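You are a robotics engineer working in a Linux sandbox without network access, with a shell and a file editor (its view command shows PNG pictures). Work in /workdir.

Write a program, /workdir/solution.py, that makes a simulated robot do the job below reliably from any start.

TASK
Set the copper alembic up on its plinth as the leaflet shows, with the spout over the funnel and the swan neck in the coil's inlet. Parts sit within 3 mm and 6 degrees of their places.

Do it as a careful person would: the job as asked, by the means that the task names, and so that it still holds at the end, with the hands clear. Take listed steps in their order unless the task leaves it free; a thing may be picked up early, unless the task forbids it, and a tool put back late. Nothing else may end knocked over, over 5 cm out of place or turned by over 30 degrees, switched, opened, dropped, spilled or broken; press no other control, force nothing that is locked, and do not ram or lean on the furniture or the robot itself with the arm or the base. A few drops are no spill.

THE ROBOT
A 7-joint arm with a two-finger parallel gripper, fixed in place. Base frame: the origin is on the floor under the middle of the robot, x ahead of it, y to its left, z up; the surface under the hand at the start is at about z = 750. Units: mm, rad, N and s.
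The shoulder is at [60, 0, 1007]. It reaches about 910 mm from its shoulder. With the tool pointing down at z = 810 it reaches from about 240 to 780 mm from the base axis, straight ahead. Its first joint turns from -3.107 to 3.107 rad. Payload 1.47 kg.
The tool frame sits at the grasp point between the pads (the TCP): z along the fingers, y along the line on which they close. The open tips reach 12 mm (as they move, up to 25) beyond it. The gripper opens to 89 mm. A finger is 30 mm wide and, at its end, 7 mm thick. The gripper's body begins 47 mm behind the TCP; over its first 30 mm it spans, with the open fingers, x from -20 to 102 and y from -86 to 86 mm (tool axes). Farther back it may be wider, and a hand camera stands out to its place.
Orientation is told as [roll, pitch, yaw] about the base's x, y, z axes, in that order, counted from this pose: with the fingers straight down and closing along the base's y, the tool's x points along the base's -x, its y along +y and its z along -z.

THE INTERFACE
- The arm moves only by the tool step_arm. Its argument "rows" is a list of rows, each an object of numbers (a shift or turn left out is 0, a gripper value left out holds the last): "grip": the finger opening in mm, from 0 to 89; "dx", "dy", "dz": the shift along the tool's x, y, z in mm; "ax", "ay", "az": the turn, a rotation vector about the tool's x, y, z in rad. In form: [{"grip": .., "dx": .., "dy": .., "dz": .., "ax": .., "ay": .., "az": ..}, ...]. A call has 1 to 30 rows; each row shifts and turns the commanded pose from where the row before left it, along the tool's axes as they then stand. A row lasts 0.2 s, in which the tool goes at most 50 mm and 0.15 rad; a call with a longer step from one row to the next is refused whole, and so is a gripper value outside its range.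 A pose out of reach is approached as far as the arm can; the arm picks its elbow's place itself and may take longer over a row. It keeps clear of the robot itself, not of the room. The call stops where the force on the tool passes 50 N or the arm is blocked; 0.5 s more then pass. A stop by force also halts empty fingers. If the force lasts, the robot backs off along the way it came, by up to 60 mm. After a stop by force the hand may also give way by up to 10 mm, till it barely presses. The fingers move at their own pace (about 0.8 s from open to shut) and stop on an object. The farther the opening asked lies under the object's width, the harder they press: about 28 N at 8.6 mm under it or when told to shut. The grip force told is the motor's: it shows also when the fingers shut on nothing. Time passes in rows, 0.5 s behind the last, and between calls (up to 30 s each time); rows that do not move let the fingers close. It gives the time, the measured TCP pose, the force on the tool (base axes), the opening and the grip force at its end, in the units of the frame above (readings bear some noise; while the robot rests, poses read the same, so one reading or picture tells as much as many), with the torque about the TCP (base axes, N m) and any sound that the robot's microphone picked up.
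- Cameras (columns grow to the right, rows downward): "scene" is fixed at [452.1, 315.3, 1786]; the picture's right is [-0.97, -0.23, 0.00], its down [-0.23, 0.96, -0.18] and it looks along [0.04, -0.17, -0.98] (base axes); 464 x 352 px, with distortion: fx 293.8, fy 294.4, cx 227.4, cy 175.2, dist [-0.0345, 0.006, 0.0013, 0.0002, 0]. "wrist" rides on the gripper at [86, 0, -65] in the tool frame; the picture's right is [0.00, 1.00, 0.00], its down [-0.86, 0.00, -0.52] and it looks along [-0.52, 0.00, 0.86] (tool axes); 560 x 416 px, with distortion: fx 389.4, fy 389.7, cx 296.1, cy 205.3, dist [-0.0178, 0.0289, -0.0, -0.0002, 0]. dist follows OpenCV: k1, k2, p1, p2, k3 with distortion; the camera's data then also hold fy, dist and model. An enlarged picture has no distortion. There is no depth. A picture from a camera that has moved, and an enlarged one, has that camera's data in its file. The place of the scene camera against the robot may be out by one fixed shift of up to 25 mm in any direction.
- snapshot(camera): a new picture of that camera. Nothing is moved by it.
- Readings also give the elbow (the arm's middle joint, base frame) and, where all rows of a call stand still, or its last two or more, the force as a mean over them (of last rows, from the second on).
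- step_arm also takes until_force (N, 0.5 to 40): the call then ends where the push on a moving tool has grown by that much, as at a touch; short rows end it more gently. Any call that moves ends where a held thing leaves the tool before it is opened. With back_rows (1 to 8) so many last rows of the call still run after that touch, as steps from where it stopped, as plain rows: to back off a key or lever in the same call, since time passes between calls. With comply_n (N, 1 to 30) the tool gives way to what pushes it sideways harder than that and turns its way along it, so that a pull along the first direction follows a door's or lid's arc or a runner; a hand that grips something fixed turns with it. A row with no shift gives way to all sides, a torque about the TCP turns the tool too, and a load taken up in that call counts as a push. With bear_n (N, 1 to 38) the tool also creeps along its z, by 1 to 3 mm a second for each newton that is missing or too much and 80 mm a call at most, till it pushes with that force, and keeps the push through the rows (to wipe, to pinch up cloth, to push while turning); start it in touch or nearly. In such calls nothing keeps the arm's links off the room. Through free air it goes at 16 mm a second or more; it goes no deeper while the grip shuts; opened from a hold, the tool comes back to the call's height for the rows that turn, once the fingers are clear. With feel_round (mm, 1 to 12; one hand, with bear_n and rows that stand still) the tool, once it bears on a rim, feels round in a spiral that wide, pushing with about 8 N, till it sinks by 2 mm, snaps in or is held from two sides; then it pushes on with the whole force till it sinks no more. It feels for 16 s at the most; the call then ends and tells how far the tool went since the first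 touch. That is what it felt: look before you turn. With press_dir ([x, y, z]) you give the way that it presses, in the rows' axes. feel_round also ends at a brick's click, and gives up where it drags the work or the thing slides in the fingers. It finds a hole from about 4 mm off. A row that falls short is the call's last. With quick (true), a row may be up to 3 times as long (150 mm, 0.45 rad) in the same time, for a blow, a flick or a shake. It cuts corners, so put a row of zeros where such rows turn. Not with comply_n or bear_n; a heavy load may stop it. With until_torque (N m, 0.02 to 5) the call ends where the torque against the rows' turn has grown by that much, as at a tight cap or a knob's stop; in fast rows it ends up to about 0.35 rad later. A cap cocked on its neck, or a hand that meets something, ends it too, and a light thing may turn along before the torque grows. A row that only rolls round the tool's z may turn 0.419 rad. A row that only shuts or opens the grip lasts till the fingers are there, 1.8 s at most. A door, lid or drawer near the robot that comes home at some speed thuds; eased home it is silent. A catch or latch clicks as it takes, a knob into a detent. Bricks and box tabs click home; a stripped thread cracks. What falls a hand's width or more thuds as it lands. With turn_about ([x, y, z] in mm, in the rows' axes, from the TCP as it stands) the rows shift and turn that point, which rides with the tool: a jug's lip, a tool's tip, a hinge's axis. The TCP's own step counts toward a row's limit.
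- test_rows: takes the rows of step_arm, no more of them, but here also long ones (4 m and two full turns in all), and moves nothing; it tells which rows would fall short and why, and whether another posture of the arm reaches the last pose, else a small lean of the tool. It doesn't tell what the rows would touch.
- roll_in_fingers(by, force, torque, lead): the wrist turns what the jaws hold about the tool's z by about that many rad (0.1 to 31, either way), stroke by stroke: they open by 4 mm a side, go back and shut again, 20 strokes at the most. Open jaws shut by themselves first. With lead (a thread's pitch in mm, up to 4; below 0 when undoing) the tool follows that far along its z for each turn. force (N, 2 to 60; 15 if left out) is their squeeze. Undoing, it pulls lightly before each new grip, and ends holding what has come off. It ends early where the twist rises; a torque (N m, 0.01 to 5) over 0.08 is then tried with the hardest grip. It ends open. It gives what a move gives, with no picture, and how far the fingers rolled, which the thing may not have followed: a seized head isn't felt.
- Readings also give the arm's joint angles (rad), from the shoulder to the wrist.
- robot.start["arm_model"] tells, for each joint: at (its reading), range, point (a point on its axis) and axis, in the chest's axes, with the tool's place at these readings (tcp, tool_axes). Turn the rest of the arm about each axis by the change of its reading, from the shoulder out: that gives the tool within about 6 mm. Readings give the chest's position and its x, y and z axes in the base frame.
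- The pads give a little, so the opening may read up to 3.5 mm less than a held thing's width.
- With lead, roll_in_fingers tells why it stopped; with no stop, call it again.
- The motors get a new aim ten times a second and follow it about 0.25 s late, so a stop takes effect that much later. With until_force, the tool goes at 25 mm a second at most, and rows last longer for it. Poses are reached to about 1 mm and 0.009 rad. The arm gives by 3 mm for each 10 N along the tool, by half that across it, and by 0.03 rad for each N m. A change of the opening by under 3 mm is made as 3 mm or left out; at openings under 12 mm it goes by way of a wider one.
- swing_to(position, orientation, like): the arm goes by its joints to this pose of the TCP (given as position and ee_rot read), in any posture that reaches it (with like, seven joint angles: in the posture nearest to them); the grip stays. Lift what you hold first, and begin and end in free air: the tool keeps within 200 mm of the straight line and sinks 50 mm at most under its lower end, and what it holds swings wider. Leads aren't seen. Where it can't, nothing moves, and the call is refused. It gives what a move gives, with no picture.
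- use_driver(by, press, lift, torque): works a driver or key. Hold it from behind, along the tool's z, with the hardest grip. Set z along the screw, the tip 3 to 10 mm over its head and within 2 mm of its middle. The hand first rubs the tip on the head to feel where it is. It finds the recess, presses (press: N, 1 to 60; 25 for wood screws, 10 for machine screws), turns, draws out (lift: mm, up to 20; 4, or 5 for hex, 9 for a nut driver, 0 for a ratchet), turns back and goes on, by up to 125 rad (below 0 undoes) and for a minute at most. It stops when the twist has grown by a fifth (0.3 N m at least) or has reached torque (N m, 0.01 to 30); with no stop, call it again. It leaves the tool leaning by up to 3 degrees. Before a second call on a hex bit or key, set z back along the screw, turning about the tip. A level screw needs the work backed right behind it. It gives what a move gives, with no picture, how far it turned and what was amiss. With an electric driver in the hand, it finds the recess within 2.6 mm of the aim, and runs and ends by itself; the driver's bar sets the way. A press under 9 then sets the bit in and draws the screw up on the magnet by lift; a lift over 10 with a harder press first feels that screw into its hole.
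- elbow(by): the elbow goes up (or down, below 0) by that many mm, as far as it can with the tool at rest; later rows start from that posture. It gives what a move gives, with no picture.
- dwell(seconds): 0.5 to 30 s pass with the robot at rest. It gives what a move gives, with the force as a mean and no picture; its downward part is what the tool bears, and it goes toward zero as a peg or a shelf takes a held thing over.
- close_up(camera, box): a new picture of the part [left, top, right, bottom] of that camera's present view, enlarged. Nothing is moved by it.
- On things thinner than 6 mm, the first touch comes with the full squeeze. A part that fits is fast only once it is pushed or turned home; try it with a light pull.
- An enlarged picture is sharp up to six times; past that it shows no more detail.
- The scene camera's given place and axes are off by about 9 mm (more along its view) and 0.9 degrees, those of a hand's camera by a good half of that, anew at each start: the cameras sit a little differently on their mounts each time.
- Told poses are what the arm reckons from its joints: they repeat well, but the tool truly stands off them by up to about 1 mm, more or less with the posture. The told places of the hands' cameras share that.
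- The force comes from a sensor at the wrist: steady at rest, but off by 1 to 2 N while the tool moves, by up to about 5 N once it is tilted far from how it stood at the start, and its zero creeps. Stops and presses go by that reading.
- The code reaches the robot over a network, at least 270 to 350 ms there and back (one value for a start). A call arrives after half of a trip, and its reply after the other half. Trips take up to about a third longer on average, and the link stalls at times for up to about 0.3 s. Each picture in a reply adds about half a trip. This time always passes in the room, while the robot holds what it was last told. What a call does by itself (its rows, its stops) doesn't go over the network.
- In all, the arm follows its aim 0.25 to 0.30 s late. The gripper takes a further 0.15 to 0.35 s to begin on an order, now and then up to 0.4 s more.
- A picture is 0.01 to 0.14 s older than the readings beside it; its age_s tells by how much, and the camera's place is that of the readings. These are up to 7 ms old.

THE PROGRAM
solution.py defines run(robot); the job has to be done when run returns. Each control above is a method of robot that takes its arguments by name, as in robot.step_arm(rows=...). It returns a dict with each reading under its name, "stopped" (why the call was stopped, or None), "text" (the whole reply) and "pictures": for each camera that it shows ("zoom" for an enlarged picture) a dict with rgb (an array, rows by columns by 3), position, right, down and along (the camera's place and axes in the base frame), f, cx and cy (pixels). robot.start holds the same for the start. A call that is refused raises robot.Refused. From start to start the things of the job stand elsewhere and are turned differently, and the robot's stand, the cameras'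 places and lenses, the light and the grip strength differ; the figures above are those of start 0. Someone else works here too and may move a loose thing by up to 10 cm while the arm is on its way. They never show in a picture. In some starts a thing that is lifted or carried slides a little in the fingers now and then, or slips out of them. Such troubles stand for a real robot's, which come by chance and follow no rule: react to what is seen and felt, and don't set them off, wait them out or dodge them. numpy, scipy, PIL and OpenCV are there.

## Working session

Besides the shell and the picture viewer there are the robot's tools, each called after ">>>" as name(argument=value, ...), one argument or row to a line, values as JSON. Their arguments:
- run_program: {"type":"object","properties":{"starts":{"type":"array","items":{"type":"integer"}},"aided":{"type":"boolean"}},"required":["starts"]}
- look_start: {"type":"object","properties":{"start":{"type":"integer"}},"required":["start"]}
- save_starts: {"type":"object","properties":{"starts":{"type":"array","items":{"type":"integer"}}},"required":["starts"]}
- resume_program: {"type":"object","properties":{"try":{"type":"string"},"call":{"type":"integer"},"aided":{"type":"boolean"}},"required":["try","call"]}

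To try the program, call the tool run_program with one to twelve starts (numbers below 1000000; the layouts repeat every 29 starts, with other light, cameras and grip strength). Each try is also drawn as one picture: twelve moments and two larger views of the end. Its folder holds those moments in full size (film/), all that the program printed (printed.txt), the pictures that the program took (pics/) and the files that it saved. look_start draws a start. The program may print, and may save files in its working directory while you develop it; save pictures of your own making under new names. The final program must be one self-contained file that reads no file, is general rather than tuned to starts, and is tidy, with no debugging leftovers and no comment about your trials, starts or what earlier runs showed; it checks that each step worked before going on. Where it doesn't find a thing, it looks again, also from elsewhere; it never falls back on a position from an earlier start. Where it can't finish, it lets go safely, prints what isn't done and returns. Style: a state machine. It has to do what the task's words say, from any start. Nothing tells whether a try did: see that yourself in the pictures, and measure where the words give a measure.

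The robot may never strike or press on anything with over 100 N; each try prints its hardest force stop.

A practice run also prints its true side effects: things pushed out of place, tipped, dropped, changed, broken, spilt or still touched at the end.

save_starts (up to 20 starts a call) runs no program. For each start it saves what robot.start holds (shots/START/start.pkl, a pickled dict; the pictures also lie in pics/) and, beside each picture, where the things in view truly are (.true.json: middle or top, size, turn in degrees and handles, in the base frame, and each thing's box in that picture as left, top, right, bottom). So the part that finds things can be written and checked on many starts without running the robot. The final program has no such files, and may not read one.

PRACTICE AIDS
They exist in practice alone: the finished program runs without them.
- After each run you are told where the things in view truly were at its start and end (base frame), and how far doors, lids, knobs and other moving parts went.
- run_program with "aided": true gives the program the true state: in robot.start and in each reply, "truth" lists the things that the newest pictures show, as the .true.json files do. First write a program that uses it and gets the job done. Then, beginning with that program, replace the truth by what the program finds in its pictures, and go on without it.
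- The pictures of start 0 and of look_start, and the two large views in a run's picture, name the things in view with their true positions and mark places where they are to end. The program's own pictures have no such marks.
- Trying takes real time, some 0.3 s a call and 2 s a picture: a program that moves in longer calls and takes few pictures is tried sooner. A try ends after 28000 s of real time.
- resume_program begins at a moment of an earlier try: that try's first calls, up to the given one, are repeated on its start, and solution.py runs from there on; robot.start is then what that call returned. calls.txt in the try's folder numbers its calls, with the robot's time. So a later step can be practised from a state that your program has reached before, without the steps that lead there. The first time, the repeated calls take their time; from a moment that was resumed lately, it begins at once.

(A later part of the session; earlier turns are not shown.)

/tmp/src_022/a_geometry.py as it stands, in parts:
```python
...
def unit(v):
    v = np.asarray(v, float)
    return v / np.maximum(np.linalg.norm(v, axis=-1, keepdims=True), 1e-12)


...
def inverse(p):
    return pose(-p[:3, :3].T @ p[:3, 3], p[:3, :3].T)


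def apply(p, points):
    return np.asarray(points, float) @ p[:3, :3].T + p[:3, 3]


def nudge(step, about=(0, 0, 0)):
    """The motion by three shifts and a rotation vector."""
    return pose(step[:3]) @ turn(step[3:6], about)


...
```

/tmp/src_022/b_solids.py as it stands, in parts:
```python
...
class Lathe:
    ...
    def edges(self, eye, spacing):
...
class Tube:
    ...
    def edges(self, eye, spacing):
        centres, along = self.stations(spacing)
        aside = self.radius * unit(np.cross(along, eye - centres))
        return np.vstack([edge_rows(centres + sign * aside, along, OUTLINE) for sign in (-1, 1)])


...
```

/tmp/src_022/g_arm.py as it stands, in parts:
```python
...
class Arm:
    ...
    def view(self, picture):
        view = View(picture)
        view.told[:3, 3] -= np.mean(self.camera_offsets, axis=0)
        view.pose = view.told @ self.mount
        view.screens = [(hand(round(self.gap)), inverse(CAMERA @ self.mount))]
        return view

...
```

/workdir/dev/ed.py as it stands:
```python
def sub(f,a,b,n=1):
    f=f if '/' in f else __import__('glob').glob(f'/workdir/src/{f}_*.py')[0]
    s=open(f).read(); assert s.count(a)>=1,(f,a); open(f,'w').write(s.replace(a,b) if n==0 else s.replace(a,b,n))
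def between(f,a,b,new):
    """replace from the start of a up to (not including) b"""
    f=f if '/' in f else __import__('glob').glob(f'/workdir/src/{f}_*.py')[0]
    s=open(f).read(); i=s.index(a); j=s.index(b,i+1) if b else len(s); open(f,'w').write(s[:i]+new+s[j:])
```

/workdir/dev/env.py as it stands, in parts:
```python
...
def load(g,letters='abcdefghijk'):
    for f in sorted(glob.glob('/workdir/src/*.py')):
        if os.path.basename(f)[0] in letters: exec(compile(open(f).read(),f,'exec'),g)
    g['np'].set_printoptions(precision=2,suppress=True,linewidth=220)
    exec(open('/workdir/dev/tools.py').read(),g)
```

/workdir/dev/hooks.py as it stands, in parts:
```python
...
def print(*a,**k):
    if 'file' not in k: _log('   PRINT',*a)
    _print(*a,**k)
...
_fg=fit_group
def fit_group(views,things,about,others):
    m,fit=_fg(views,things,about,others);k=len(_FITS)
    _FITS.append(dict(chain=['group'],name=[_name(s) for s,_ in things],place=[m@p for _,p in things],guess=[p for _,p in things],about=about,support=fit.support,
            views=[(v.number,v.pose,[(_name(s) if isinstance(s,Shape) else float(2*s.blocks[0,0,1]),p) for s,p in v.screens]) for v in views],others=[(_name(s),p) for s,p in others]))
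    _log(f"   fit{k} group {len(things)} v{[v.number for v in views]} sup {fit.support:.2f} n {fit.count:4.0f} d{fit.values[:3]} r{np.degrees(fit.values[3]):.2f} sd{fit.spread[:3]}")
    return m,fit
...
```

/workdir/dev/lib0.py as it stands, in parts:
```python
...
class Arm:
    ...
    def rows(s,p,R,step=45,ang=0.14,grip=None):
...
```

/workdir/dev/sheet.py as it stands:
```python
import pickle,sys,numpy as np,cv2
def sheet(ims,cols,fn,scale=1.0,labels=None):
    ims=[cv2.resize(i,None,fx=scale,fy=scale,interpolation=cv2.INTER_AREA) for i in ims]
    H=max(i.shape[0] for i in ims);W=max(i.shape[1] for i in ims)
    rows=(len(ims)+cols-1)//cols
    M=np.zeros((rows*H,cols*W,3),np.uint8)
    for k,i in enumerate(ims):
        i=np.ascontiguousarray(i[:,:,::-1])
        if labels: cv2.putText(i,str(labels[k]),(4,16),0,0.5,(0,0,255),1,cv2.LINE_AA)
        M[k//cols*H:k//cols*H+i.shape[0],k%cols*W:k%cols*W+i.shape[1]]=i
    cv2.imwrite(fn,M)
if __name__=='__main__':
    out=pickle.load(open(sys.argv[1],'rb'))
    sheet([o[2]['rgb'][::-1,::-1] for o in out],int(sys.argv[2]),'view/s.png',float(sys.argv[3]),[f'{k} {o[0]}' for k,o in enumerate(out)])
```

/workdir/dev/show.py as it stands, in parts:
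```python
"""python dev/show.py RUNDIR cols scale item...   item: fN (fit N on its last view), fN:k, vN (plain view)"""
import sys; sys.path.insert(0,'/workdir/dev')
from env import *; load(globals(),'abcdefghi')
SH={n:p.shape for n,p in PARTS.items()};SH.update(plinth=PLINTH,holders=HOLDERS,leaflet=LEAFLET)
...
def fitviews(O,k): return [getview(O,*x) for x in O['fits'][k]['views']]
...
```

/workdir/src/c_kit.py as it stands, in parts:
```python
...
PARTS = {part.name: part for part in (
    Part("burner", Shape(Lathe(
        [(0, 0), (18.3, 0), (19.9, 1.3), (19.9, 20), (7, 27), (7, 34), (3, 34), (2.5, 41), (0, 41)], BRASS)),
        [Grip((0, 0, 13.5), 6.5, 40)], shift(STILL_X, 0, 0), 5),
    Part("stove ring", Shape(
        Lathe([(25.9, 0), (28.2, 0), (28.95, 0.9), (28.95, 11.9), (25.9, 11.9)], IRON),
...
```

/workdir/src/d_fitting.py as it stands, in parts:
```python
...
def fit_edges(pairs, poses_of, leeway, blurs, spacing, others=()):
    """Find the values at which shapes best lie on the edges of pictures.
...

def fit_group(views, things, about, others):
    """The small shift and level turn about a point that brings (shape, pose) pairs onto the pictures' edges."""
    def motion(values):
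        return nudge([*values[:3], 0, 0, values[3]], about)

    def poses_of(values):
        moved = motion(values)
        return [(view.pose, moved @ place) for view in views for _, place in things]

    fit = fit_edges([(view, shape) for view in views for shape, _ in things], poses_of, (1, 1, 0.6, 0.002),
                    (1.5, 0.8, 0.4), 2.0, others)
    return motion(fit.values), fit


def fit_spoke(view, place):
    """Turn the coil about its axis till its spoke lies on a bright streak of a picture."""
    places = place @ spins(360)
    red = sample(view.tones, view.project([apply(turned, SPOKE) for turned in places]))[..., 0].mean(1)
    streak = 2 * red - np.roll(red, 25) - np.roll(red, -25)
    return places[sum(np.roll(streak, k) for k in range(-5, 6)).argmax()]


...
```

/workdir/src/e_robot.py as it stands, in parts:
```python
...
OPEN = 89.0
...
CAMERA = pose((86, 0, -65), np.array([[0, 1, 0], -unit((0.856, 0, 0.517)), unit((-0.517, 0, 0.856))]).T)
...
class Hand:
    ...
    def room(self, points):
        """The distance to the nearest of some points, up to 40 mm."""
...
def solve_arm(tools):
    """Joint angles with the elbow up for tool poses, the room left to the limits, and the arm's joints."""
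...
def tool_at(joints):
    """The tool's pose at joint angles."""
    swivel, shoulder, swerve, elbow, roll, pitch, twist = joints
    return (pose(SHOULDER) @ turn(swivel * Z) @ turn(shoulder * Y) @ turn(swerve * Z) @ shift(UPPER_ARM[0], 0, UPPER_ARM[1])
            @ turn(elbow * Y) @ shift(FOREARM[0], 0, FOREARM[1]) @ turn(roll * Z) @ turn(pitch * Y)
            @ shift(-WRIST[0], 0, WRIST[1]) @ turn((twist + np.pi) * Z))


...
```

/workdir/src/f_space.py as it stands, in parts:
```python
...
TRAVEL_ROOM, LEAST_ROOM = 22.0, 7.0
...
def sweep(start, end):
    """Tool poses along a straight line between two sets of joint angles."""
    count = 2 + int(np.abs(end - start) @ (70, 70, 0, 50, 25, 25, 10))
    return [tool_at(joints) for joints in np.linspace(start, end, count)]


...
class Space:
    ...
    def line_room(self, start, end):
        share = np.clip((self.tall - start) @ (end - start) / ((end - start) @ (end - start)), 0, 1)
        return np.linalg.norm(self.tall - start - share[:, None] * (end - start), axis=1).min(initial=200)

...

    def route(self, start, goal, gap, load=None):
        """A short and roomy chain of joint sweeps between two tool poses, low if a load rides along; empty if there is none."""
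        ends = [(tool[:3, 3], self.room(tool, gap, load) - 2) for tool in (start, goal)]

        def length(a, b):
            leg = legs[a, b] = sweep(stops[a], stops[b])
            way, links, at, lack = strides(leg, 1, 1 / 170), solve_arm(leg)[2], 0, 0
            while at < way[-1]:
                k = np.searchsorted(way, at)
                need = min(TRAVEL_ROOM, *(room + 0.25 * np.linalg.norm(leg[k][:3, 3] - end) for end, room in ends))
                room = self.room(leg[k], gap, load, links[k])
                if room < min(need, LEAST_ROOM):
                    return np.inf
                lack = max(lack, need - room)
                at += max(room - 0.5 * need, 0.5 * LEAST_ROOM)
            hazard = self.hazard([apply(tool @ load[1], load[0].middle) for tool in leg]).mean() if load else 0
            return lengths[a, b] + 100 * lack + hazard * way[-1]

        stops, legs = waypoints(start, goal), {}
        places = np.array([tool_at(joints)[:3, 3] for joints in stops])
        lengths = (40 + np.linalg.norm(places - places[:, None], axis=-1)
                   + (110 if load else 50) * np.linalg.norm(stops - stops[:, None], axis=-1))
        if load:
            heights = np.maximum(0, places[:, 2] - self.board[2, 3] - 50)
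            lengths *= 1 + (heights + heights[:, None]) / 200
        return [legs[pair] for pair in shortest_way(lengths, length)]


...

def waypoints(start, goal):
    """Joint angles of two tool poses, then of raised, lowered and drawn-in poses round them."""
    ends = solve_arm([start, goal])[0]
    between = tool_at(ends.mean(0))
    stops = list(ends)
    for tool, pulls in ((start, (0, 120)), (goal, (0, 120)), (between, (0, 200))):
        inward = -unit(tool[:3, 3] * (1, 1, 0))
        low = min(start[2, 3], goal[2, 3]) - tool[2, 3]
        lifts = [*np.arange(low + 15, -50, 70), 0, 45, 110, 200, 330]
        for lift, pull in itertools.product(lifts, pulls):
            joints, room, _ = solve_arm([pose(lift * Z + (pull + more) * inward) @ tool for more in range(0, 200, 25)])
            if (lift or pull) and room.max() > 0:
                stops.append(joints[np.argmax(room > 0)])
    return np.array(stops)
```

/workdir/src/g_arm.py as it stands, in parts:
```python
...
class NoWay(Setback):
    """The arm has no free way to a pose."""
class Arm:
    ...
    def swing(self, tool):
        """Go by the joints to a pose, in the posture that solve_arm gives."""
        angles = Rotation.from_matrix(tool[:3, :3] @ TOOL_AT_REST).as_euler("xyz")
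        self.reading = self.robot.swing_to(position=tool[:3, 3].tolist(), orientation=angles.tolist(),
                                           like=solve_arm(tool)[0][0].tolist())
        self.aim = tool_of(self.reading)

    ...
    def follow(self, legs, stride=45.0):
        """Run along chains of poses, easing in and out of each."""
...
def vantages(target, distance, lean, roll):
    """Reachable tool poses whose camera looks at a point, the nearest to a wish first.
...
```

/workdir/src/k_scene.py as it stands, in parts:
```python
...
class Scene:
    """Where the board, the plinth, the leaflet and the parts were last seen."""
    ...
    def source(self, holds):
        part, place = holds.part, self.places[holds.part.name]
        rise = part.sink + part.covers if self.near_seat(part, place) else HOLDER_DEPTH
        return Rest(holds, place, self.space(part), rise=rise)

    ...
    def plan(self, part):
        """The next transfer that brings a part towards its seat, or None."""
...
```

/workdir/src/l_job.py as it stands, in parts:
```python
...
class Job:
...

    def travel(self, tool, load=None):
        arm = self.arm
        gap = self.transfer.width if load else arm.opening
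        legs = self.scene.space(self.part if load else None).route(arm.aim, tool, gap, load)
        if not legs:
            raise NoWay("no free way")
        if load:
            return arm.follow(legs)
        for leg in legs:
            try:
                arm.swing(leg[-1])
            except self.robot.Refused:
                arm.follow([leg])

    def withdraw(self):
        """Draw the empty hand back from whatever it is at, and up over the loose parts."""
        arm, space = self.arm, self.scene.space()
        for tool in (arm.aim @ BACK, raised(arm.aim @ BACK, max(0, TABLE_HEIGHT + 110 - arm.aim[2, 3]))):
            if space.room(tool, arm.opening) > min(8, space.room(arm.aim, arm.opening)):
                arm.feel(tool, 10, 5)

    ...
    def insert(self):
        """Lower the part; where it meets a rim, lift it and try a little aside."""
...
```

```bash
cd /workdir && cat > /tmp/e1.py <<'E'
import sys; sys.path.insert(0,'/workdir/dev')
from ed import *
sub('f','(70, 70, 0, 50, 25, 25, 10)','(70, 70, 50, 50, 25, 25, 10)')
sub('f','''    def route(self, start, goal, gap, load=None):
        """A short and roomy chain of joint sweeps between two tool poses, low if a load rides along; empty if there is none."""
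        ends = [(tool[:3, 3], self.room(tool, gap, load) - 2) for tool in (start, goal)]
''','''    def route(self, posture, goal, gap, load=None):
        """A short and roomy chain of joint sweeps to a tool pose, low if a load rides along; empty if there is none."""
        ends = [(tool[:3, 3], self.room(tool, gap, load) - 2) for tool in (tool_at(posture), goal)]
''')
sub('f','waypoints(start, goal), {}','waypoints(posture, goal), {}')
sub('f','''def waypoints(start, goal):
    """Joint angles of two tool poses, then of raised, lowered and drawn-in poses round them."""
    ends = solve_arm([start, goal])[0]
    between = tool_at(ends.mean(0))
    stops = list(ends)
''','''def waypoints(posture, goal):
    """A posture, the joint angles of a goal, and then those of raised, lowered and drawn-in poses round the two."""
    start = tool_at(posture)
    ends = solve_arm([start, goal])[0]
    between = tool_at(ends.mean(0))
    stops = [posture, ends[1]]
''')
between('l','    def travel(','    def withdraw(','''    def travel(self, tool, load=None):
        """Go to a pose: by swings of the joints where the hand is empty and they are free, else along rows."""
        arm, space = self.arm, self.scene.space(self.part if load else None)
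        if not load and (legs := space.route(np.array(arm.reading["joint angles"]), tool, arm.opening)):
            with suppress(self.robot.Refused):
                for leg in legs:
                    arm.swing(leg[-1])
                return
        legs = space.route(solve_arm(arm.aim)[0][0], tool, self.transfer.width if load else arm.opening, load)
        if not legs:
            raise NoWay("no free way")
        arm.follow(legs)

''')
between('d','def fit_group(','def fit_spoke(','''def fit_group(views, things, about, others):
    """The shift and level turn about a point that brings (shape, pose) pairs onto the pictures' edges.

    It is a small one, unless the things have plainly been pushed.
    """
    def motion(values):
        return nudge([*values[:3], 0, 0, values[3]], about)

    def poses_of(values):
        moved = motion(values)
        return [(view.pose, moved @ place) for view in views for _, place in things]

    pairs = [(view, shape) for view in views for shape, _ in things]
    fit = fit_edges(pairs, poses_of, (1, 1, 0.6, 0.002), (1.5, 0.8, 0.4), 2.0, others)
    if fit.support < 0.25:
        pushed = fit_edges(pairs, poses_of, (8, 8, 0.6, 0.02), (7, 4, 2.5, 1.5, 0.8, 0.4), 2.0, others)
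        fit = pushed if pushed.support > fit.support + 0.2 else fit
    return motion(fit.values), fit


''')
E
python /tmp/e1.py; grep -h "swing" runs/027_*/log.txt | wc -l; grep -h "swing" runs/027_*/log.txt | head -20; grep -h "group" runs/027_*/log.txt runs/026_*/log.txt | awk '{for(i=1;i<=NF;i++) if($i=="sup") print $(i+1), $5}' | sort -n | awk '{b=int($1*20)/20; c[b" n"($2==1?"1":"m")]++} END{for(k in c) print k,c[k]}' | sort -n; tail -40 runs/027_start1027/log.txt | cut -c1-220; cat dev/env.py dev/show.py
```

```text
41
  46.2 #30    swing 2.2s move 0.22 dq[-0.21 -0.    0.22  0.   -0.03  0.    0.02] e[-0.79  0.75 -0.51] None
 119.1 #54    swing 3.1s move 0.38 dq[-0.18  0.    0.18 -0.   -0.    0.   -0.  ] e[ 0.97 -1.06 -0.05] None
 342.3 #179    swing 1.7s move 0.55 dq[-0.22 -0.    0.22  0.    0.01  0.   -0.01] e[-0.53  0.13 -0.16] None
 347.6 #182    swing 3.4s move 1.54 dq[-0.23 -0.    0.23  0.    0.01 -0.01 -0.  ] e[-0.02 -0.35  0.06] None
 352.1 #185    swing 2.1s move 0.81 dq[-0.25  0.    0.26  0.   -0.02  0.    0.01] e[-0.41 -0.1  -0.55] None
 475.7 #259    swing 2.2s move 0.98 dq[ 0.17 -0.   -0.17  0.   -0.02 -0.    0.02] e[-0.26 -0.23 -0.17] None
  45.5 #28    swing 2.4s move 0.17 dq[-0.27 -0.    0.27 -0.    0.    0.   -0.01] e[-0.52 -0.06  0.35] None
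  43.8 #28    swing 2.1s move 0.17 dq[-0.28  0.    0.28  0.   -0.   -0.    0.  ] e[ 0.46 -1.01 -0.86] None
 386.4 #210    swing 2.6s move 0.48 dq[-0.18 -0.01  0.18  0.    0.02 -0.01 -0.01] e[-0.27 -0.38  0.05] None
 487.6 #267    swing 3.9s move 1.72 dq[ 0.16  0.   -0.17 -0.    0.02 -0.   -0.02] e[-0.26 -0.15  0.05] None
 610.9 #327    swing 3.7s move 1.94 dq[ 0.18  0.   -0.18  0.    0.01  0.   -0.01] e[-0.01 -0.12 -0.23] None
 615.5 #329    swing 4.6s move 2.12 dq[ 0.23  0.   -0.23  0.   -0.02 -0.    0.01] e[-0.25 -0.   -0.33] None
  43.7 #28    swing 2.0s move 0.17 dq[-0.22  0.    0.22 -0.   -0.    0.    0.  ] e[ 0.19  0.03 -0.  ] None
 401.9 #214    swing 1.5s move 0.45 dq[ 0.15 -0.   -0.15  0.    0.01 -0.   -0.  ] e[-0.41 -0.19  0.02] None
 410.4 #218    swing 3.8s move 1.91 dq[ 0.16 -0.   -0.16  0.    0.02  0.   -0.02] e[-0.25 -0.02  0.23] None
 836.6 #439    swing 2.4s move 0.30 dq[-0.21 -0.    0.21  0.    0.02  0.   -0.02] e[-0.7   0.03 -0.36] None
 842.2 #442    swing 3.8s move 1.92 dq[-0.19 -0.    0.19  0.    0.01  0.   -0.01] e[-0.98 -0.3  -0.16] None
 947.7 #494    swing 2.4s move 0.40 dq[-0.24 -0.01  0.25  0.01 -0.01 -0.01  0.01] e[-0.93 -0.35  0.  ] None
 953.6 #497    swing 3.8s move 1.94 dq[-0.18  0.    0.18  0.   -0.01  0.    0.01] e[-0.9   0.21 -0.4 ] None
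  46.5 #28    swing 2.2s move 0.17 dq[-0.28  0.    0.28 -0.    0.    0.   -0.  ] e[ 0.15 -0.42  0.48] None
0 n1 36
0 nm 1
0.05 n1 15
0.1 n1 2
0.15 nm 1
0.2 nm 3
0.25 nm 15
0.3 nm 18
0.35 nm 31
0.4 nm 51
0.45 nm 89
0.5 nm 171
0.55 n1 12
0.55 nm 131
0.6 n1 5
0.6 nm 102
0.65 n1 11
0.65 nm 59
0.7 n1 63
0.7 nm 24
0.75 n1 36
0.75 nm 9
0.8 n1 1
0.8 nm 2
 419.6 #217    PRINT inspect: there is no view of the sieve
 419.6 #217 RECOVER sieve
 423.9 #218    feel touched=False left[-0.95 -0.4   1.47] df[ 0.1  0.  -0.4] 
 425.1 #219    feel touched=False left[-0.85 -0.5   1.07] df[0.2 0.  0.4] 
 425.1 #219 INSPECT sieve
 425.1 #219    !! Setback('there is no view of the sieve')
 425.1 #219    PRINT inspect: there is no view of the sieve
 425.1 #219 RECOVER sieve
 429.4 #220    feel touched=False left[-0.28 -0.89  1.53] df[-0.1  0.   0.1] 
 430.5 #221    feel touched=False left[-0.18 -0.99  1.33] df[ 0.   0.3 -0.2] 
 430.5 #221 INSPECT sieve
 430.5 #221    !! Setback('there is no view of the sieve')
 430.5 #221    PRINT inspect: there is no view of the sieve
 430.5 #221 RECOVER sieve
 434.9 #222    feel touched=False left[-0.5  -1.37  1.6 ] df[ 0.2 -0.4  0. ] 
 436.1 #223    feel touched=False left[-0.3  -0.87  1.1 ] df[-0.1  0.1  0.1] 
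 436.1 #223 INSPECT sieve
 436.1 #223    !! Setback('there is no view of the sieve')
 436.1 #223    PRINT inspect: there is no view of the sieve
 436.1 #223 RECOVER sieve
 440.4 #224    feel touched=False left[-0.93 -1.55  1.37] df[ 0.   0.1 -0.1] 
 441.5 #225    feel touched=False left[-0.83 -1.65  0.97] df[0.  0.  0.1] 
 441.5 #225 INSPECT sieve
 441.5 #225    !! Setback('there is no view of the sieve')
 441.5 #225    PRINT inspect: there is no view of the sieve
 441.5 #225 RECOVER sieve
 445.9 #226    feel touched=False left[-0.95 -1.63  1.54] df[ 0.  -0.1 -0.1] 
 447.0 #227    feel touched=False left[-0.85 -1.53  1.24] df[0. 0. 0.] 
 447.0 #227 INSPECT sieve
 447.0 #227    !! Setback('there is no view of the sieve')
 447.0 #227    PRINT inspect: there is no view of the sieve
 447.0 #227 RECOVER sieve
 451.4 #228    feel touched=False left[-0.78 -1.61  1.8 ] df[0.1 0.  0.1] 
 452.5 #229    feel touched=False left[-1.18 -1.91  1.7 ] df[0. 0. 0.] 
 452.5 #229 INSPECT sieve
 452.5 #229    !! Setback('there is no view of the sieve')
 452.5 #229    PRINT inspect: there is no view of the sieve
 452.5 #229 GIVE_UP sieve
 452.5 #229    PRINT Not on its seat: sieve, helmet, pedestal, phial, funnel, bucket, coil, swan neck, thermometer
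 452.5 #229 END cpu 125 rss 276
import sys,glob,pickle,json,os,time
sys.path.insert(0,'/workdir/dev')
from sheet import sheet
def load(g,letters='abcdefghijk'):
    for f in sorted(glob.glob('/workdir/src/*.py')):
        if os.path.basename(f)[0] in letters: exec(compile(open(f).read(),f,'exec'),g)
    g['np'].set_printoptions(precision=2,suppress=True,linewidth=220)
    exec(open('/workdir/dev/tools.py').read(),g)
"""python dev/show.py RUNDIR cols scale item...   item: fN (fit N on its last view), fN:k, vN (plain view)"""
import sys; sys.path.insert(0,'/workdir/dev')
from env import *; load(globals(),'abcdefghi')
SH={n:p.shape for n,p in PARTS.items()};SH.update(plinth=PLINTH,holders=HOLDERS,leaflet=LEAFLET)
def loadrun(d):
    return pickle.load(open(glob.glob(f'/workdir/runs/{d}*/out.pkl')[0] if not os.path.exists(f'/workdir/runs/{d}/out.pkl') else f'/workdir/runs/{d}/out.pkl','rb'))
def getview(O,n,p=None,screens=()):
    j,f,c,told=O['views'][n]
    v=mkview(cv2.imdecode(j,1),f,c,told,O['mount'])
    if p is not None: v.pose=p;v.screens=[(SH[s] if isinstance(s,str) else hand(round(s)),q) for s,q in screens]
    return v
def fitviews(O,k): return [getview(O,*x) for x in O['fits'][k]['views']]
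def overlay(v,shape,place,others=(),im=None,col=(0,255,0)):
    im=np.ascontiguousarray(v.rgb.copy() if im is None else im)
    rows=visible_edges(v,shape,place,1.5,others)
    for u,w in zip(v.project(apply(place,rows[:,:3])),rows[:,6]):
        cv2.circle(im,(int(round(u[0]*8)),int(round(u[1]*8))),7,col if w>.6 else (0,160,255),-1,cv2.LINE_AA,3)
    return im
if __name__=='__main__':
    O=loadrun(sys.argv[1]);ims=[];lab=[]
    for it in sys.argv[4:]:
        if it[0]=='v': ims.append(getview(O,int(it[1:])).rgb)
        else:
            k,_,j=it[1:].partition(':');F=O['fits'][int(k)];v=fitviews(O,int(k))[int(j or -1)]
            im=None
            for n,pl in (zip(F['name'],F['place']) if isinstance(F['name'],list) else [(F['name'],F['place'])]):
                im=overlay(v,SH[n],pl,[(SH[s],p) for s,p in F['others'] if s in SH and s!=n],im)
            ims.append(im)
        lab.append(it)
    sheet(ims,int(sys.argv[2]),'view/a.png',float(sys.argv[3]),lab)
```

```bash
cd /workdir && cat src/c_kit.py src/i_survey.py
```

```text
# ------------------------------------------------------------------- the kit
# A part's frame has its origin in the middle of its foot and z up its axis.
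# The plinth's frame lies in its top: x runs from the still towards the phial,
# y away from the front. All sizes are those of the kit itself.

COPPER, BRASS, IRON, STEEL, AMBER, WALNUT, BEECH, PAPER, MAT, TABLE = range(10)
MAT_Z, TABLE_Z = -14.0, -23.0
STILL_X, COOLER_X, PHIAL_X = -90.0, 50.0, 108.0
ROUND = 24


def hoop(inner, outer, low, high):
    return [(inner, low), (outer, low), (outer, high), (inner, high)]


def holder(x, y, bore, radius, height):
    return Lathe([(0, 0), (radius, 0), (radius, height), (bore, height), (bore, 1), (0, 1)],
                 BEECH, shift(x, y, MAT_Z))


WORM = np.array([*(21.56 * heading(k * np.pi / 8) + (6.15 + 0.471 * k) * Z for k in range(81)),
                 (18.8, 9, 42.9), (7.4, 8.7, 48.8), (0.8, 1, 48.2), (0, 0, 52)])
SPOKE = Tube(WORM[81:83], 1.5, COPPER).skin(1.0)
SPOUT = Shape(Tube([(27, 0, 21.8), (52, 0, 20), (56, 0, 18.5), (58, 0, 14), (58, 0, 5)], 2.75, BRASS))
DIAL = shift(0, 0, 31) @ turn(np.pi / 2 * X)
RINGS = Shape(*(Lathe(hoop(bore, bore + 2.8, 0, height), BRASS, shift(x, 0, 0)) for x, bore, height in (
    (STILL_X, 20.8, 4.9), (STILL_X, 29.7, 5.85), (COOLER_X, 20.8, 5.85), (PHIAL_X, 16.75, 5.8))), grain=2.0)
PLINTH = Shape(Box((-139.6, -49.6, MAT_Z + 1), (139.6, 49.6, -1), WALNUT), *RINGS.solids)
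HOLDERS = Shape(holder(104.5, -160, 5.0, 11, 15.7), holder(300, -45, 2.95, 9, 15.7),
                holder(180, 75, 6.5, 12, 55.8), holder(320, 75, 5.5, 11.5, 11.6))
BOARD = Shape(Box((-370, -215, TABLE_Z), (370, 120, MAT_Z), BEECH), grain=40.0)
MAT_SHEET = Shape(Box((-361.5, -206.5, MAT_Z - 0.1), (361.5, 111.5, MAT_Z), MAT), grain=40.0)
LEAFLET = Shape(Box((-210, -1, 0), (210, 1, 323), PAPER, turn(-0.61 * X)), grain=12.0)
BENCH = Shape(Box((-640, -600, TABLE_Z), (-435, -127, 132)), grain=10.0)
UNSEEN = Shape(Box((-450, -300, 0), (450, 300, 75)),
               Box((-150, 0, 0), (450, 1, 340), frame=shift(0, 125, TABLE_Z) @ turn(-0.6 * X)), grain=30.0)


@dataclass
class Grip:
    """Where the pads take a part: a line of contact and the width across it.

    The pads can close from as many sides as are given, counted from across. Spare grips serve when others fail.
    """
    middle: tuple
    half: float
    width: float
    line: tuple = (0, 0, 1)
    across: tuple = (0, 1, 0)
    sides: int = ROUND
    cost: float = 0.0
    spare: bool = False


@dataclass
class Part:
    """A part and its seat on the plinth.

    sink is how deep it fits into what bears it, and covers how much of the
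    way down before that leads over another part. It looks the same at folds
    even turns about its axis. holder lists its seats in its holder on the
    board; stands tells whether it stands safely without one. A faint part
    mirrors what is round it, so that its edges show less. play tells how far
    it turns in the fingers unawares, about the tool's axes.
    """
    name: str
    shape: Shape
    grips: list
    seat: np.ndarray
    sink: float
    bearers: tuple = ()
    covers: float = 0.0
    folds: int = ROUND
    flat: bool = False
    stands: bool = True
    faint: bool = False
    play: tuple = (0, 0, 0)
    holder: np.ndarray = ()

    def alike(self, place):
        """The poses in which the part looks just as it does in this one."""
        return place @ spins(self.folds)

    @property
    def colours(self):
        colours = {solid.colour for solid in self.shape.solids}
        return sorted(colours | {PAPER} if AMBER in colours else colours)


PARTS = {part.name: part for part in (
    Part("burner", Shape(Lathe(
        [(0, 0), (18.3, 0), (19.9, 1.3), (19.9, 20), (7, 27), (7, 34), (3, 34), (2.5, 41), (0, 41)], BRASS)),
        [Grip((0, 0, 13.5), 6.5, 40)], shift(STILL_X, 0, 0), 5),
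    Part("stove ring", Shape(
        Lathe([(25.9, 0), (28.2, 0), (28.95, 0.9), (28.95, 11.9), (25.9, 11.9)], IRON),
        Lathe(hoop(25.9, 28.95, 40.25, 51.7), IRON),
        *(Box((26.25, -4, 12), (28.75, 4, 40), IRON, turned) for turned in spins(6))),
        [Grip((0, 0, 46), 6, 58)], shift(STILL_X, 0, 0), 6, covers=35, folds=6),
    Part("boiler", Shape(Lathe(
        [(0, 0), (23.8, 0), (25.4, 1.3), (25.4, 4.9), (32.7, 4.9), (39.8, 12.7), (42.5, 24), (41.1, 36.4),
         (33.1, 46.8), (23.95, 53.1), (23.95, 65), (24.95, 66), (23.95, 67), (21.3, 67), (21.3, 52), (0, 52)],
        COPPER)),
        [Grip((0, 0, 61), 6, 49), Grip((0, 0, 2.6), 2.3, 51, spare=True)], shift(STILL_X, 0, 47), 5, ("stove ring",)),
    Part("column", Shape(Lathe(
        [(18.3, 0), (20.2, 0), (20.2, 7.7), (24.97, 7.7), (24.97, 10.5), (23.97, 11.6), (23.97, 46),
         (24.97, 46.9), (23.97, 47.9), (21.3, 47.9), (21.3, 10), (18.3, 10)], COPPER)),
        [Grip((0, 0, 37), 11, 49)], shift(STILL_X, 0, 106), 8, ("boiler",)),
    Part("sieve", Shape(Lathe(
        [(0, 0), (19.6, 0), (20.65, 1.2), (20.65, 2.95), (2.95, 2.95), (2.95, 42), (6, 42), (6, 53), (4, 55),
         (0, 55)], STEEL)),
        [Grip((0, 0, 47.5), 5.5, 12), Grip((0, 0, 27), 12, 5.9, spare=True)], shift(STILL_X, 0, 116), 38, ("column",),
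        faint=True),
    Part("helmet", Shape(Lathe(
        [(17, 0), (19.8, 0), (20.7, 1), (20.7, 6.8), (23.9, 6.8), (27.9, 14.3), (28.95, 23.3), (25, 34.8),
         (15.85, 44), (9.45, 51), (9, 60), (6.05, 60), (6.05, 42), (17, 25)], COPPER)),
        [Grip((0, 0, 56), 4, 18, cost=0.3), Grip((0, 0, 22), 6, 57)], shift(STILL_X, 0, 147), 7, ("column",),
        covers=17),
    Part("pedestal", Shape(Lathe(
        [(0, 0), (19, 0), (19.9, 1), (19.9, 7), (6.85, 13), (6.85, 72), (24.85, 78), (24.85, 85.7),
         (20.6, 85.7), (20.6, 81), (0, 81)], IRON)),
        [Grip((0, 0, 82), 4, 50), Grip((0, 0, 50), 15, 14, cost=0.3)], shift(COOLER_X, 0, 0), 6),
    Part("phial", Shape(Lathe(
        [(0, 0), (14.4, 0), (16, 1.3), (16, 32), (8.47, 37.8), (8.47, 51.5), (8, 52), (5.3, 52), (5.3, 35),
         (0, 35)], AMBER, stripes=[(16, 8.8), (16, 27.9)])),
        [Grip((0, 0, 24), 8, 32), Grip((0, 0, 45.5), 6, 17, cost=0.2)], shift(PHIAL_X, 0, 0), 6),
    Part("funnel", Shape(Lathe(
        [(0, 0), (3, 0), (4.48, 2.2), (4.48, 12), (8, 12), (8, 14), (7, 14), (16, 26), (16, 34), (14.4, 34),
         (14.4, 27), (4, 14.5), (0, 14.5)], STEEL)),
        [Grip((0, 0, 30), 4, 32), Grip((0, 0, 7), 5, 9, spare=True)], shift(PHIAL_X, 0, 40), 12, ("phial",),
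        stands=False, faint=True, holder=[shift(104.5, -160, MAT_Z + 4)]),
    Part("bucket", Shape(
        Lathe([(0, 0), (18.8, 0), (20.1, 1), (20.1, 5.1), (27.85, 5.1), (27.85, 60.2), (28.75, 61), (27.85, 62),
               (25.2, 62), (25.2, 8), (0, 8)], COPPER),
        *SPOUT.solids),
        [Grip((0, 0, 51), 11, 56, across=heading(np.pi / 12), sides=12), Grip((0, 0, 51), 11, 56, spare=True),
         Grip((0, 0, 17), 11, 56, spare=True)], shift(COOLER_X, 0, 81), 5, ("pedestal",), folds=1),
    Part("coil", Shape(
        Lathe([(18.3, 0), (23.1, 0), (24.3, 0.9), (24.3, 3), (18.3, 3)], COPPER),
        Lathe([(0, 51.4), (4.2, 51.4), (7.96, 58.5), (7.96, 73.5), (7.4, 74), (5.5, 74), (5.5, 62), (0, 62)],
              BRASS),
        Tube(WORM, 2.85, COPPER)),
        [Grip((0, 0, 67), 7, 16, across=heading(np.pi / 8), sides=8), Grip((0, 0, 67), 7, 16, spare=True),
         Grip((0, 0, 22), 20, 48.6, spare=True)], shift(COOLER_X, 0, 89), 54, ("bucket",), folds=1, faint=True),
    Part("swan neck", Shape(
        Lathe([(0, 46), (4, 46), (5.4, 48), (5.4, 56), (9, 56), (9, 79.8), (3.4, 79.8), (3.4, 65), (0, 65)], BRASS),
        Tube([(8, 0, 68), (50, 0, 79.7), (100, 0, 68), (132.3, 0, 49), (140, 0, 36.6), (140, 0, 0)], 3.8, COPPER)),
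        [Grip((75, 0, 73.85), 14, 7.6, line=(50, 0, -11.7)), Grip((31, 0, 74.4), 12, 7.6, line=(42, 0, 11.7), spare=True),
         Grip((116, 0, 58.6), 14, 7.6, line=(32.3, 0, -19), spare=True), Grip((140, 0, 17), 15, 7.6, spare=True)],
        shift(STILL_X, 0, 151), 12, ("helmet", "coil"),
        folds=1, flat=True, stands=False, play=(0.03, 0.05, 0.03), holder=shift(180, 75, MAT_Z) @ spins(18, -Z)[:6]),
    Part("thermometer", Shape(
        Lathe([(0, 0), (1.4, 0), (2.48, 1.9), (2.48, 13), (5, 13), (5, 19), (0, 19)], STEEL),
        Lathe([(0, -6), (13.96, -6), (13.96, 6), (13, 6), (13, 6.3), (0, 6.3)], STEEL, DIAL)),
        [Grip((0, 0, 31), 6, 28, line=Y, across=X, sides=2), Grip((0, 0, 33), 10, 12, sides=2),
         Grip((0, 0, 31), 6, 28, line=Y, across=X, spare=True), Grip((0, 0, 7.5), 5, 5, across=X, sides=2, spare=True)],
        shift(STILL_X, 0, 218), 13, ("swan neck",),
        folds=1, flat=True, stands=False, faint=True, play=(0.04, 0, 0.04),
        holder=shift(300, -45, MAT_Z + 3) @ spins(18)),
)}
# ---------------------------------------------------------- finding the parts

# Each material's colours against the mat's, as middle and spread of the
# logarithms of green, red over green and green over blue.
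PALETTE = (
    (MAT, (-0.1, 0.0, 0.0), (0.3, 0.035, 0.035)),
    (TABLE, (0.1, 0.235, 0.03), (0.25, 0.03, 0.035)),
    (BEECH, (-0.05, 0.31, 0.2), (0.25, 0.045, 0.05)),
    (WALNUT, (-0.45, 0.37, 0.08), (0.15, 0.03, 0.045)),
    (COPPER, (-0.6, 0.62, 0.38), (0.4, 0.17, 0.13)),
    (COPPER, (-1.3, 1.1, 0.7), (0.5, 0.3, 0.3)),
    (BRASS, (-0.05, 0.32, 0.52), (0.35, 0.07, 0.2)),
    (IRON, (-0.95, 0.12, -0.07), (0.3, 0.05, 0.05)),
    (STEEL, (0.0, 0.135, -0.07), (0.28, 0.04, 0.035)),
    (AMBER, (-0.8, 0.42, 0.07), (0.35, 0.17, 0.08)),
    (PAPER, (0.0, 0.15, 0.03), (0.25, 0.035, 0.035)))


@dataclass
class Sighting:
    part: Part
    place: np.ndarray
    score: float
    doubtful: bool = False

    @cached_property
    def middle(self):
        return apply(self.place, self.part.shape.skin.mean(0))


def tints_of(view):
    logs = np.log(cv2.GaussianBlur(view.rgb, (0, 0), 0.8).astype(np.float32) + 6)
    return np.stack([logs[..., 1], logs[..., 0] - logs[..., 1], logs[..., 1] - logs[..., 2]], -1)


def mat_tint(views, board):
    """The mat's colour in the pictures."""
    grid = ground_grid(board, (-360, -205), (360, 110), 6, MAT_Z)
    mat = np.vstack([sample(tints_of(view), view.project(grid))[view.covers(view.project(grid))] for view in views])
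    return np.median(mat[mat[:, 1] < np.percentile(mat[:, 1], 10) + 0.05], axis=0)


def materials(view, mat):
    """How likely each pixel is to show each material."""
    tints = tints_of(view) - mat
    odds = np.zeros((10, *tints.shape[:2]), np.float32)
    for material, middle, spread in PALETTE:
        misfit = (((tints - np.float32(middle)) / np.float32(spread)) ** 2).sum(-1)
        odds[material] += (1 + misfit / 8) ** -5.5 / np.prod(spread)
    return odds / odds.sum(0)


def blot(size, pixels, radius):
    """A mask that joins dense points into their silhouette."""
    mask = np.zeros(size[::-1], np.uint8)
    columns, rows = np.round(pixels[((pixels >= 0) & (pixels < np.subtract(size, 1))).all(1)]).astype(int).T
    mask[rows, columns] = 1
    return cv2.morphologyEx(mask, cv2.MORPH_CLOSE, disc(radius))


def cut(image, corner, size):
    """A window of an image, which may reach beyond it."""
    return cv2.warpAffine(image, np.float32([[1, 0, -corner[0]], [0, 1, -corner[1]]]), tuple(map(int, size)),
                          flags=cv2.INTER_NEAREST)


def disc(radius):
    return cv2.getStructuringElement(cv2.MORPH_ELLIPSE, (2 * round(radius) + 1,) * 2)


def resting_tilts(part):
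    """The tilts about its x axis at which a part is looked for."""
    return np.radians([0, 90, -90] if part.flat else [0, 68, 90, 112, 180] + [-68, -90, -112] * (part.folds == 1))


def settled(board, shape, place):
    """The pose, raised or lowered till the shape touches the table, the board or the plinth."""
    points = apply(inverse(board) @ place, shape.skin)
    ground = np.where(BOARD.distance(points * (1, 1, 0) + (TABLE_Z + 4) * Z) < 0, MAT_Z, TABLE_Z)
    ground[(np.abs(points[:, :2]) < PLINTH.solids[0].half[:2]).all(1)] = 0
    return pose((ground - points[:, 2]).max() * Z) @ place


class Survey:
    """Pictures of the board, and the search for things in them."""

    CELL, LOW, HIGH = 2.5, (-500, -300), (480, 380)

    def __init__(self, views, board, mat):
        self.views, self.board = views, board
        self.materials = [materials(view, mat) for view in views]
        self.seen = []
        for view, odds in zip(views, self.materials):
            pixels = np.stack(np.meshgrid(*(np.arange(0, n, 4) + 2 for n in view.size)), -1)
            fingers = view.screened(view.pose[:3, 3] + 300 * view.rays(pixels).reshape(-1, 3))
            fingers = cv2.dilate(fingers.reshape(pixels.shape[:2]).astype(np.uint8), disc(1))
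            grey = (sample(cv2.blur(odds[[STEEL, PAPER, IRON]].sum(0), (5, 5)), pixels) > 0.4).astype(np.uint8)
            floor = cv2.morphologyEx(grey, cv2.MORPH_OPEN, disc(12 * view.f / (view.pose[2, 3] - TABLE_HEIGHT)))
            self.seen.append(1 - cv2.resize((fingers | floor).astype(np.float32), tuple(view.size)))
        self.explain(BENCH, board)

    @staticmethod
    def silhouette(view, shape, place):
        """A shape's mask in a picture: its corner, the mask and the pixels per mm."""
        scale = view.f / np.linalg.norm(apply(place, shape.middle) - view.pose[:3, 3])
        pixels = view.project(apply(place, shape.skin))
        low = np.floor(np.clip(pixels.min(0), -view.size, view.size) - 10 * scale).astype(int)
        high = np.clip(pixels.max(0) + 10 * scale, low + 2, 2 * view.size).astype(int)
        return low, blot(high - low, pixels - low, shape.grain * scale), scale

    def explain(self, shape, place, margin=2.0):
        """Take a thing as known, so that it is not mistaken for another."""
        for view, seen in zip(self.views, self.seen):
            corner, mask, scale = self.silhouette(view, shape, place)
            seen *= 1 - cut(cv2.dilate(mask, disc(margin * scale)), -corner, view.size)

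    def chart(self, colours, z, masked=True):
        """A level map of how likely the given materials are, over all pictures."""
        grid, total, weight = ground_grid(self.board, self.LOW, self.HIGH, self.CELL, z), 0, 0.3
        for view, odds, seen in zip(self.views, self.materials, self.seen):
            pixels = view.project(grid)
            shown = view.covers(pixels) * (sample(seen, pixels) if masked else 1)
            total, weight = total + shown * sample(odds[colours].sum(0), pixels), weight + shown
        return (total / weight).astype(np.float32), grid

    def stamp(self, points):
        """A filter that answers to the points' outline seen from above."""
        half = int(np.abs(points[:, :2]).max() / self.CELL) + 8
        inside = blot((2 * half + 1,) * 2, points[:, :2] / self.CELL + half, 2)
        around = cv2.dilate(inside, disc(6)) - cv2.dilate(inside, disc(1))
        return (inside / inside.sum() - around / around.sum()).astype(np.float32)

    def guesses(self, part, tilt, count):
        """Likely poses of a part that rests at a tilt."""
        headings = [0.0] if part.folds > 1 and not np.sin(tilt).round(2) else np.arange(24) * np.pi / 12
        turns = [turn(angle * Z) @ turn(tilt * X) @ pose(-part.shape.skin.mean(0)) for angle in headings]
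        chart, grid = self.chart(part.colours, MAT_Z - apply(turns[0], part.shape.skin)[:, 2].min())
        scores = np.array([cv2.filter2D(chart, -1, self.stamp(apply(turned, part.shape.skin)),
                                        borderType=cv2.BORDER_CONSTANT) for turned in turns])
        best = scores.max(0)
        for _ in range(count):
            row, column = np.unravel_index(best.argmax(), best.shape)
            if best[row, column] < 0.1:
                return
            cv2.circle(best, (int(column), int(row)), round(28 / self.CELL), 0, -1)
            local, here = apply(inverse(self.board), grid[row, column]), scores[:, row, column]
            outward = local * (1, 1, 0) - np.clip(local, (-345, -190, 0), (345, 95, 0))
            leans = [np.eye(4)]
            if 8 < np.linalg.norm(outward) < 55:
                leans.append(turn(0.28 * np.cross(Z, unit(outward))))
            crests = np.flatnonzero((here >= np.roll(here, 1)) & (here >= np.roll(here, -1)))
            crests = crests[np.argsort(-here[crests])][:3]
            for k, lean in itertools.product({*crests, (crests[0] + 12) % len(turns)}, leans):
                yield settled(self.board, part.shape, self.board @ pose(local) @ lean @ turns[k])

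    def likeness(self, part, place, slides):
        """How well a part's silhouettes cover the pixels of its colours, for each of a grid of slides."""
        middle, common, either = apply(place, part.shape.middle), 0 * slides[..., 0], 1.0
        for view, odds, seen in zip(self.views, self.materials, self.seen):
            if view.covers(view.project(middle)):
                corner, mask, scale = self.silhouette(view, part.shape, place)
                pad = int(2 * slides.max() * scale) + 1
                window = corner - pad, np.add(mask.shape[::-1], 2 * pad)
                shown = cut(seen, *window)
                likely = shown * sum(cut(odds[colour], *window) for colour in part.colours)
                moves = view.project(middle + slides) - view.project(middle) + pad
                inside, around, area = (
                    sample(cv2.matchTemplate(image, stamp.astype(np.float32), cv2.TM_CCORR), moves)
                    for image, stamp in ((likely, mask), (likely, cv2.dilate(mask, disc(7 * scale)) - mask),
                                         (shown, mask)))
                common, either = common + inside, either + area + around + 0.03 * mask.sum()
        return (common / either).ravel()

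    def align(self, part, place, views=()):
        """Slide a part to where it best covers its colours, and lies on the edges of any given pictures."""
        slides = ground_grid(np.eye(4), (-12, -12), (12.1, 12.1), 1.5, 0)
        scores, slides = self.likeness(part, place, slides), slides.reshape(-1, 3)
        if views:
            scores = scores * sum(edginess(view, part.shape, place, slides) for view in views)
        return Sighting(part, pose(slides[scores.argmax()]) @ place, scores.max())

    def spin(self, part, place):
        """Turn a part about its axis till each of its solids lies on its own colour."""
        places = place @ np.array([turn(angle * Z) for angle in np.arange(72) * np.pi / 36])
        scores = np.zeros(len(places))
        for solid in part.shape.solids:
            points = np.array([apply(turned, solid.skin(6.0)) for turned in places])
            for view, odds, seen in zip(self.views, self.materials, self.seen):
                pixels = view.project(points)
                scores += ((sample(odds[solid.colour], pixels) - 0.3) * sample(seen, pixels) * view.covers(pixels)).mean(1)
        return places[scores.argmax()]

    def judge(self, rough):
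        """Fit a sighting to the pictures' edges and score it by edges and colours."""
        part, place = rough.part, rough.place
        if part.folds == 1 and not part.flat and place[2, 2] > 0.8:
            place = self.spin(part, place)
        views = [view for view in self.views
                 if view.covers(view.project(rough.middle), 10) and not view.screened(rough.middle[None])[0]]
        views = sorted(views, key=lambda view: np.linalg.norm(view.pose[:3, 3] - rough.middle))[:4]
        place = self.align(part, place, views).place
        place, fit = fit_pose(views, part.shape, place, (2.5, 2.5, 2, 0.1, 0.1, 0.15), (2.2, 1.4, 0.8), 2.5)
        odds = 1 - 0.06 * (1 - rough.place[2, 2])
        return Sighting(part, place, odds * np.sqrt(fit.support * max(0, *self.likeness(part, place, np.zeros((1, 1, 3))))))

    def spots(self, parts, strictness):
        """For each spot where something lies, the best sighting of each part that it may be."""
        rough = [self.align(part, guess) for part in parts for tilt in resting_tilts(part)
                 for guess in self.guesses(part, tilt, 2 + sum(other.colours[0] in part.colours for other in parts))]
        rough.sort(key=lambda sighting: -sighting.score)
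        while rough and rough[0].score > 0.27 * strictness:
            near = [np.linalg.norm(sighting.middle - rough[0].middle) < 28 for sighting in rough]
            here, spot = list(itertools.compress(rough, near)), {}
            rough = [sighting for sighting, taken in zip(rough, near) if not taken]
            for part in parts:
                likely = [sighting for sighting in here
                          if sighting.part is part and sighting.score > 0.7 * here[0].score]
                upright = [sighting for sighting in likely if sighting.place[2, 2] > 0.9]
                fallen = [sighting for sighting in likely if sighting.place[2, 2] <= 0.9
                          and sighting.score > 0.9 * likely[0].score]
                if likely:
                    best, *rivals = sorted(map(self.judge, upright[:3] + fallen[:4]), key=lambda s: -s.score)
                    best.doubtful = any(rival.score > 0.9 * best.score and rival.place[:3, 2] @ best.place[:3, 2] < 0.8
                                        for rival in rivals)
                    spot[part.name] = best
            yield spot

    def leaflet(self):
        """The leaflet's pose, from where its foot ends the table's bare wood."""
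        chart, grid = self.chart([STEEL, PAPER], TABLE_Z, masked=False)
        bare = self.chart([TABLE], TABLE_Z, masked=False)[0]
        best, half = (-np.inf, None), 100
        cells = (np.stack(np.meshgrid(*[np.arange(-half, half + 1)] * 2, [0]), -1)[:, :, 0]) * self.CELL
        for angle in np.arange(-0.6, 0.61, 0.03):
            x, y, _ = np.moveaxis(apply(turn(-angle * Z), cells), -1, 0)
            inside = (np.abs(x) < 210) & (y > 0) & (y < 20)
            around = (np.abs(x) < 250) & (np.abs(y) < 20) & ~inside
            score = cv2.filter2D(chart - bare, -1, (inside / inside.sum() - around / around.sum()).astype(np.float32),
                                 borderType=cv2.BORDER_CONSTANT)
            score[apply(inverse(self.board), grid)[..., 1] < 120] = -1
            if score.max() > best[0]:
                best = score.max(), pose(grid.reshape(-1, 3)[score.argmax()], self.board[:3, :3]) @ turn(angle * Z)
        leeway = (8, 8, 0.1, 1e-3, 1e-3, 0.03)
        return fit_pose(self.views, LEAFLET, best[1], leeway, (12, 8, 5, 3, 1.5), 6.0)[0]

    def find(self, parts, strictness):
        """Sightings of those of the parts that the pictures show, each on a spot of its own."""
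        spots = list(self.spots(parts, strictness))
        scores = np.array([[spot[part.name].score if part.name in spot else 0 for spot in spots] for part in parts])
        return [spots[k][parts[row].name]
                for row, k in zip(*linear_sum_assignment(np.maximum(scores, 0.33 * strictness), maximize=True))
                if scores[row, k] > 0.36 * strictness]
```

```bash
cd /workdir && cat > /tmp/g.py <<'E'
import sys; sys.path.insert(0,'/workdir/dev')
from show import *
import show
for d in sorted(glob.glob('runs/02[5-7]_start*')):
    if not os.path.exists(d+'/out.pkl'): continue
    O=pickle.load(open(d+'/out.pkl','rb'));n=0
    for k,F in enumerate(O['fits']):
        if F['chain']==['group'] and F['support']<0.28:
            n+=1
            if n>4 and n%8: continue
            vs=fitviews(O,k);things=[(SH[s],p) for s,p in zip(F['name'],F['guess'])];others=[(SH[s],p) for s,p in F['others'] if s in SH]
            m,fit=fit_group(vs,things,F['about'],others)
            print(d[5:],k,len(things),f"old {F['support']:.2f} new {fit.support:.2f} n{fit.count:.0f}",fit.values[:3],np.degrees(fit.values[3]).round(2))
E
python /tmp/g.py
```

```text
026_start225 45 3 old 0.26 new 0.27 n2531 [-0.45 -0.17 -0.69] 0.06
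026_start232 57 3 old 0.27 new 0.26 n2605 [ 0.04  0.04 -0.03] 0.0
026_start235 35 3 old 0.27 new 0.26 n2582 [-0.03  0.02 -0.05] 0.05
027_start1017 46 3 old 0.20 new 0.19 n1749 [-0.24 -0.15 -0.13] 0.0
027_start1021 47 3 old 0.25 new 0.24 n2492 [-0.5  -0.06 -0.49] 0.02
027_start1021 96 6 old 0.00 new 0.00 n0 [0. 0. 0.] 0.0
027_start1021 102 6 old 0.25 new 0.25 n1144 [-0.6  -0.38 -0.63] 0.0
027_start1023 38 3 old 0.22 new 0.21 n2413 [0.09 0.27 0.33] 0.04
027_start1023 240 1 old 0.05 new 0.74 n445 [-8.64  6.46  1.26] -0.7
027_start1023 246 1 old 0.04 new 0.75 n838 [-8.6   6.47  1.31] -0.69
027_start1023 269 1 old 0.04 new 0.75 n444 [-8.22  6.4   1.31] -0.66
027_start1023 296 1 old 0.04 new 0.74 n872 [-8.33  6.39  1.33] -0.67
027_start1023 352 1 old 0.04 new 0.73 n873 [-8.36  6.44  1.18] -0.66
027_start1023 416 1 old 0.04 new 0.75 n852 [-8.45  6.55  1.16] -0.68
027_start1023 483 1 old 0.03 new 0.74 n876 [-8.53  6.38  1.11] -0.66
027_start1023 539 1 old 0.04 new 0.74 n876 [-8.57  6.5   1.28] -0.67
027_start1023 635 1 old 0.10 new 0.74 n896 [-8.48  6.59  1.34] -0.7
027_start1027 63 3 old 0.28 new 0.28 n2691 [0.28 0.03 0.05] 0.03
027_start1030 47 3 old 0.26 new 0.24 n2595 [ 0.62 -0.08  0.1 ] -0.18
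027_start1030 94 6 old 0.24 new 0.24 n404 [-0.06  0.41 -0.35] 0.0
027_start1030 154 10 old 0.27 new 0.25 n1372 [-0.23  0.18  0.7 ] 0.01
027_start1034 41 3 old 0.19 new 0.18 n2251 [0.13 0.15 0.01] 0.01
027_start1040 37 3 old 0.25 new 0.24 n2505 [ 0.1  -0.05  0.06] -0.02
```

```bash
cd /workdir && cat > /tmp/c.py <<'E'
import sys; sys.path.insert(0,'/workdir/dev')
from env import *; load(globals(),'abcdefghijk')
O=pickle.load(open('/workdir/runs/027_start1027/out.pkl','rb'));b,p,l,pl=O['scene'];S=Scene(b,p);S.leaflet=l;S.places=pl
part=PARTS['sieve'];print(apply(inverse(b),pl['sieve'][:3,3]),pl['sieve'],apply(inverse(b),l[:3,3]),apply(inverse(l),apply(pl['sieve'],part.shape.middle)))
space=S.space();target=apply(pl['sieve'],part.shape.middle)
for dist in (200,260,320):
  for lean,roll in ((0.2,-1),(0.2,1),(0.2,-2.4),(0.2,2.4),(0.7,-2.4),(0.7,2.4),(.7,0)):
    tools=vantages(target,dist,lean,roll)
    a=[space.room(t,OPEN)>TRAVEL_ROOM for t in tools]
    c=[space.line_room((t@CAMERA)[:3,3],target+100*unit((t@CAMERA)[:3,3]-target))>20 for t in tools]
    print(dist,lean,roll,len(tools),sum(a),sum(c),np.logical_and(a,c).sum())
t0=time.time();t=S.plan(part);print(time.time()-t0,t and (t.cost,t.width,(t.source@t.hold),t.target))
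E
python /tmp/c.py
```

```text
[ 20.76 385.06 -22.89] [[  0.     1.     0.   988.96]
 [ -1.     0.     0.06 -20.5 ]
 [  0.06  -0.     1.   749.17]
 [  0.     0.     0.     1.  ]] [170.3  227.76 -23.01] [-98.21 194.78  27.56]
200 0.2 -1 6 0 4 0
200 0.2 1 5 0 0 0
200 0.2 -2.4 1 0 1 0
200 0.2 2.4 1 0 0 0
200 0.7 -2.4 7 0 1 0
200 0.7 2.4 6 0 0 0
200 0.7 0 0 0 0 0
260 0.2 -1 11 0 5 0
260 0.2 1 11 0 0 0
260 0.2 -2.4 15 0 5 0
260 0.2 2.4 15 0 0 0
260 0.7 -2.4 15 0 5 0
260 0.7 2.4 15 0 0 0
260 0.7 0 2 0 0 0
320 0.2 -1 15 6 7 2
320 0.2 1 15 12 0 0
320 0.2 -2.4 19 14 6 5
320 0.2 2.4 19 19 0 0
320 0.7 -2.4 19 14 7 5
320 0.7 2.4 19 18 0 0
320 0.7 0 10 5 2 0
0.22521233558654785 None
```

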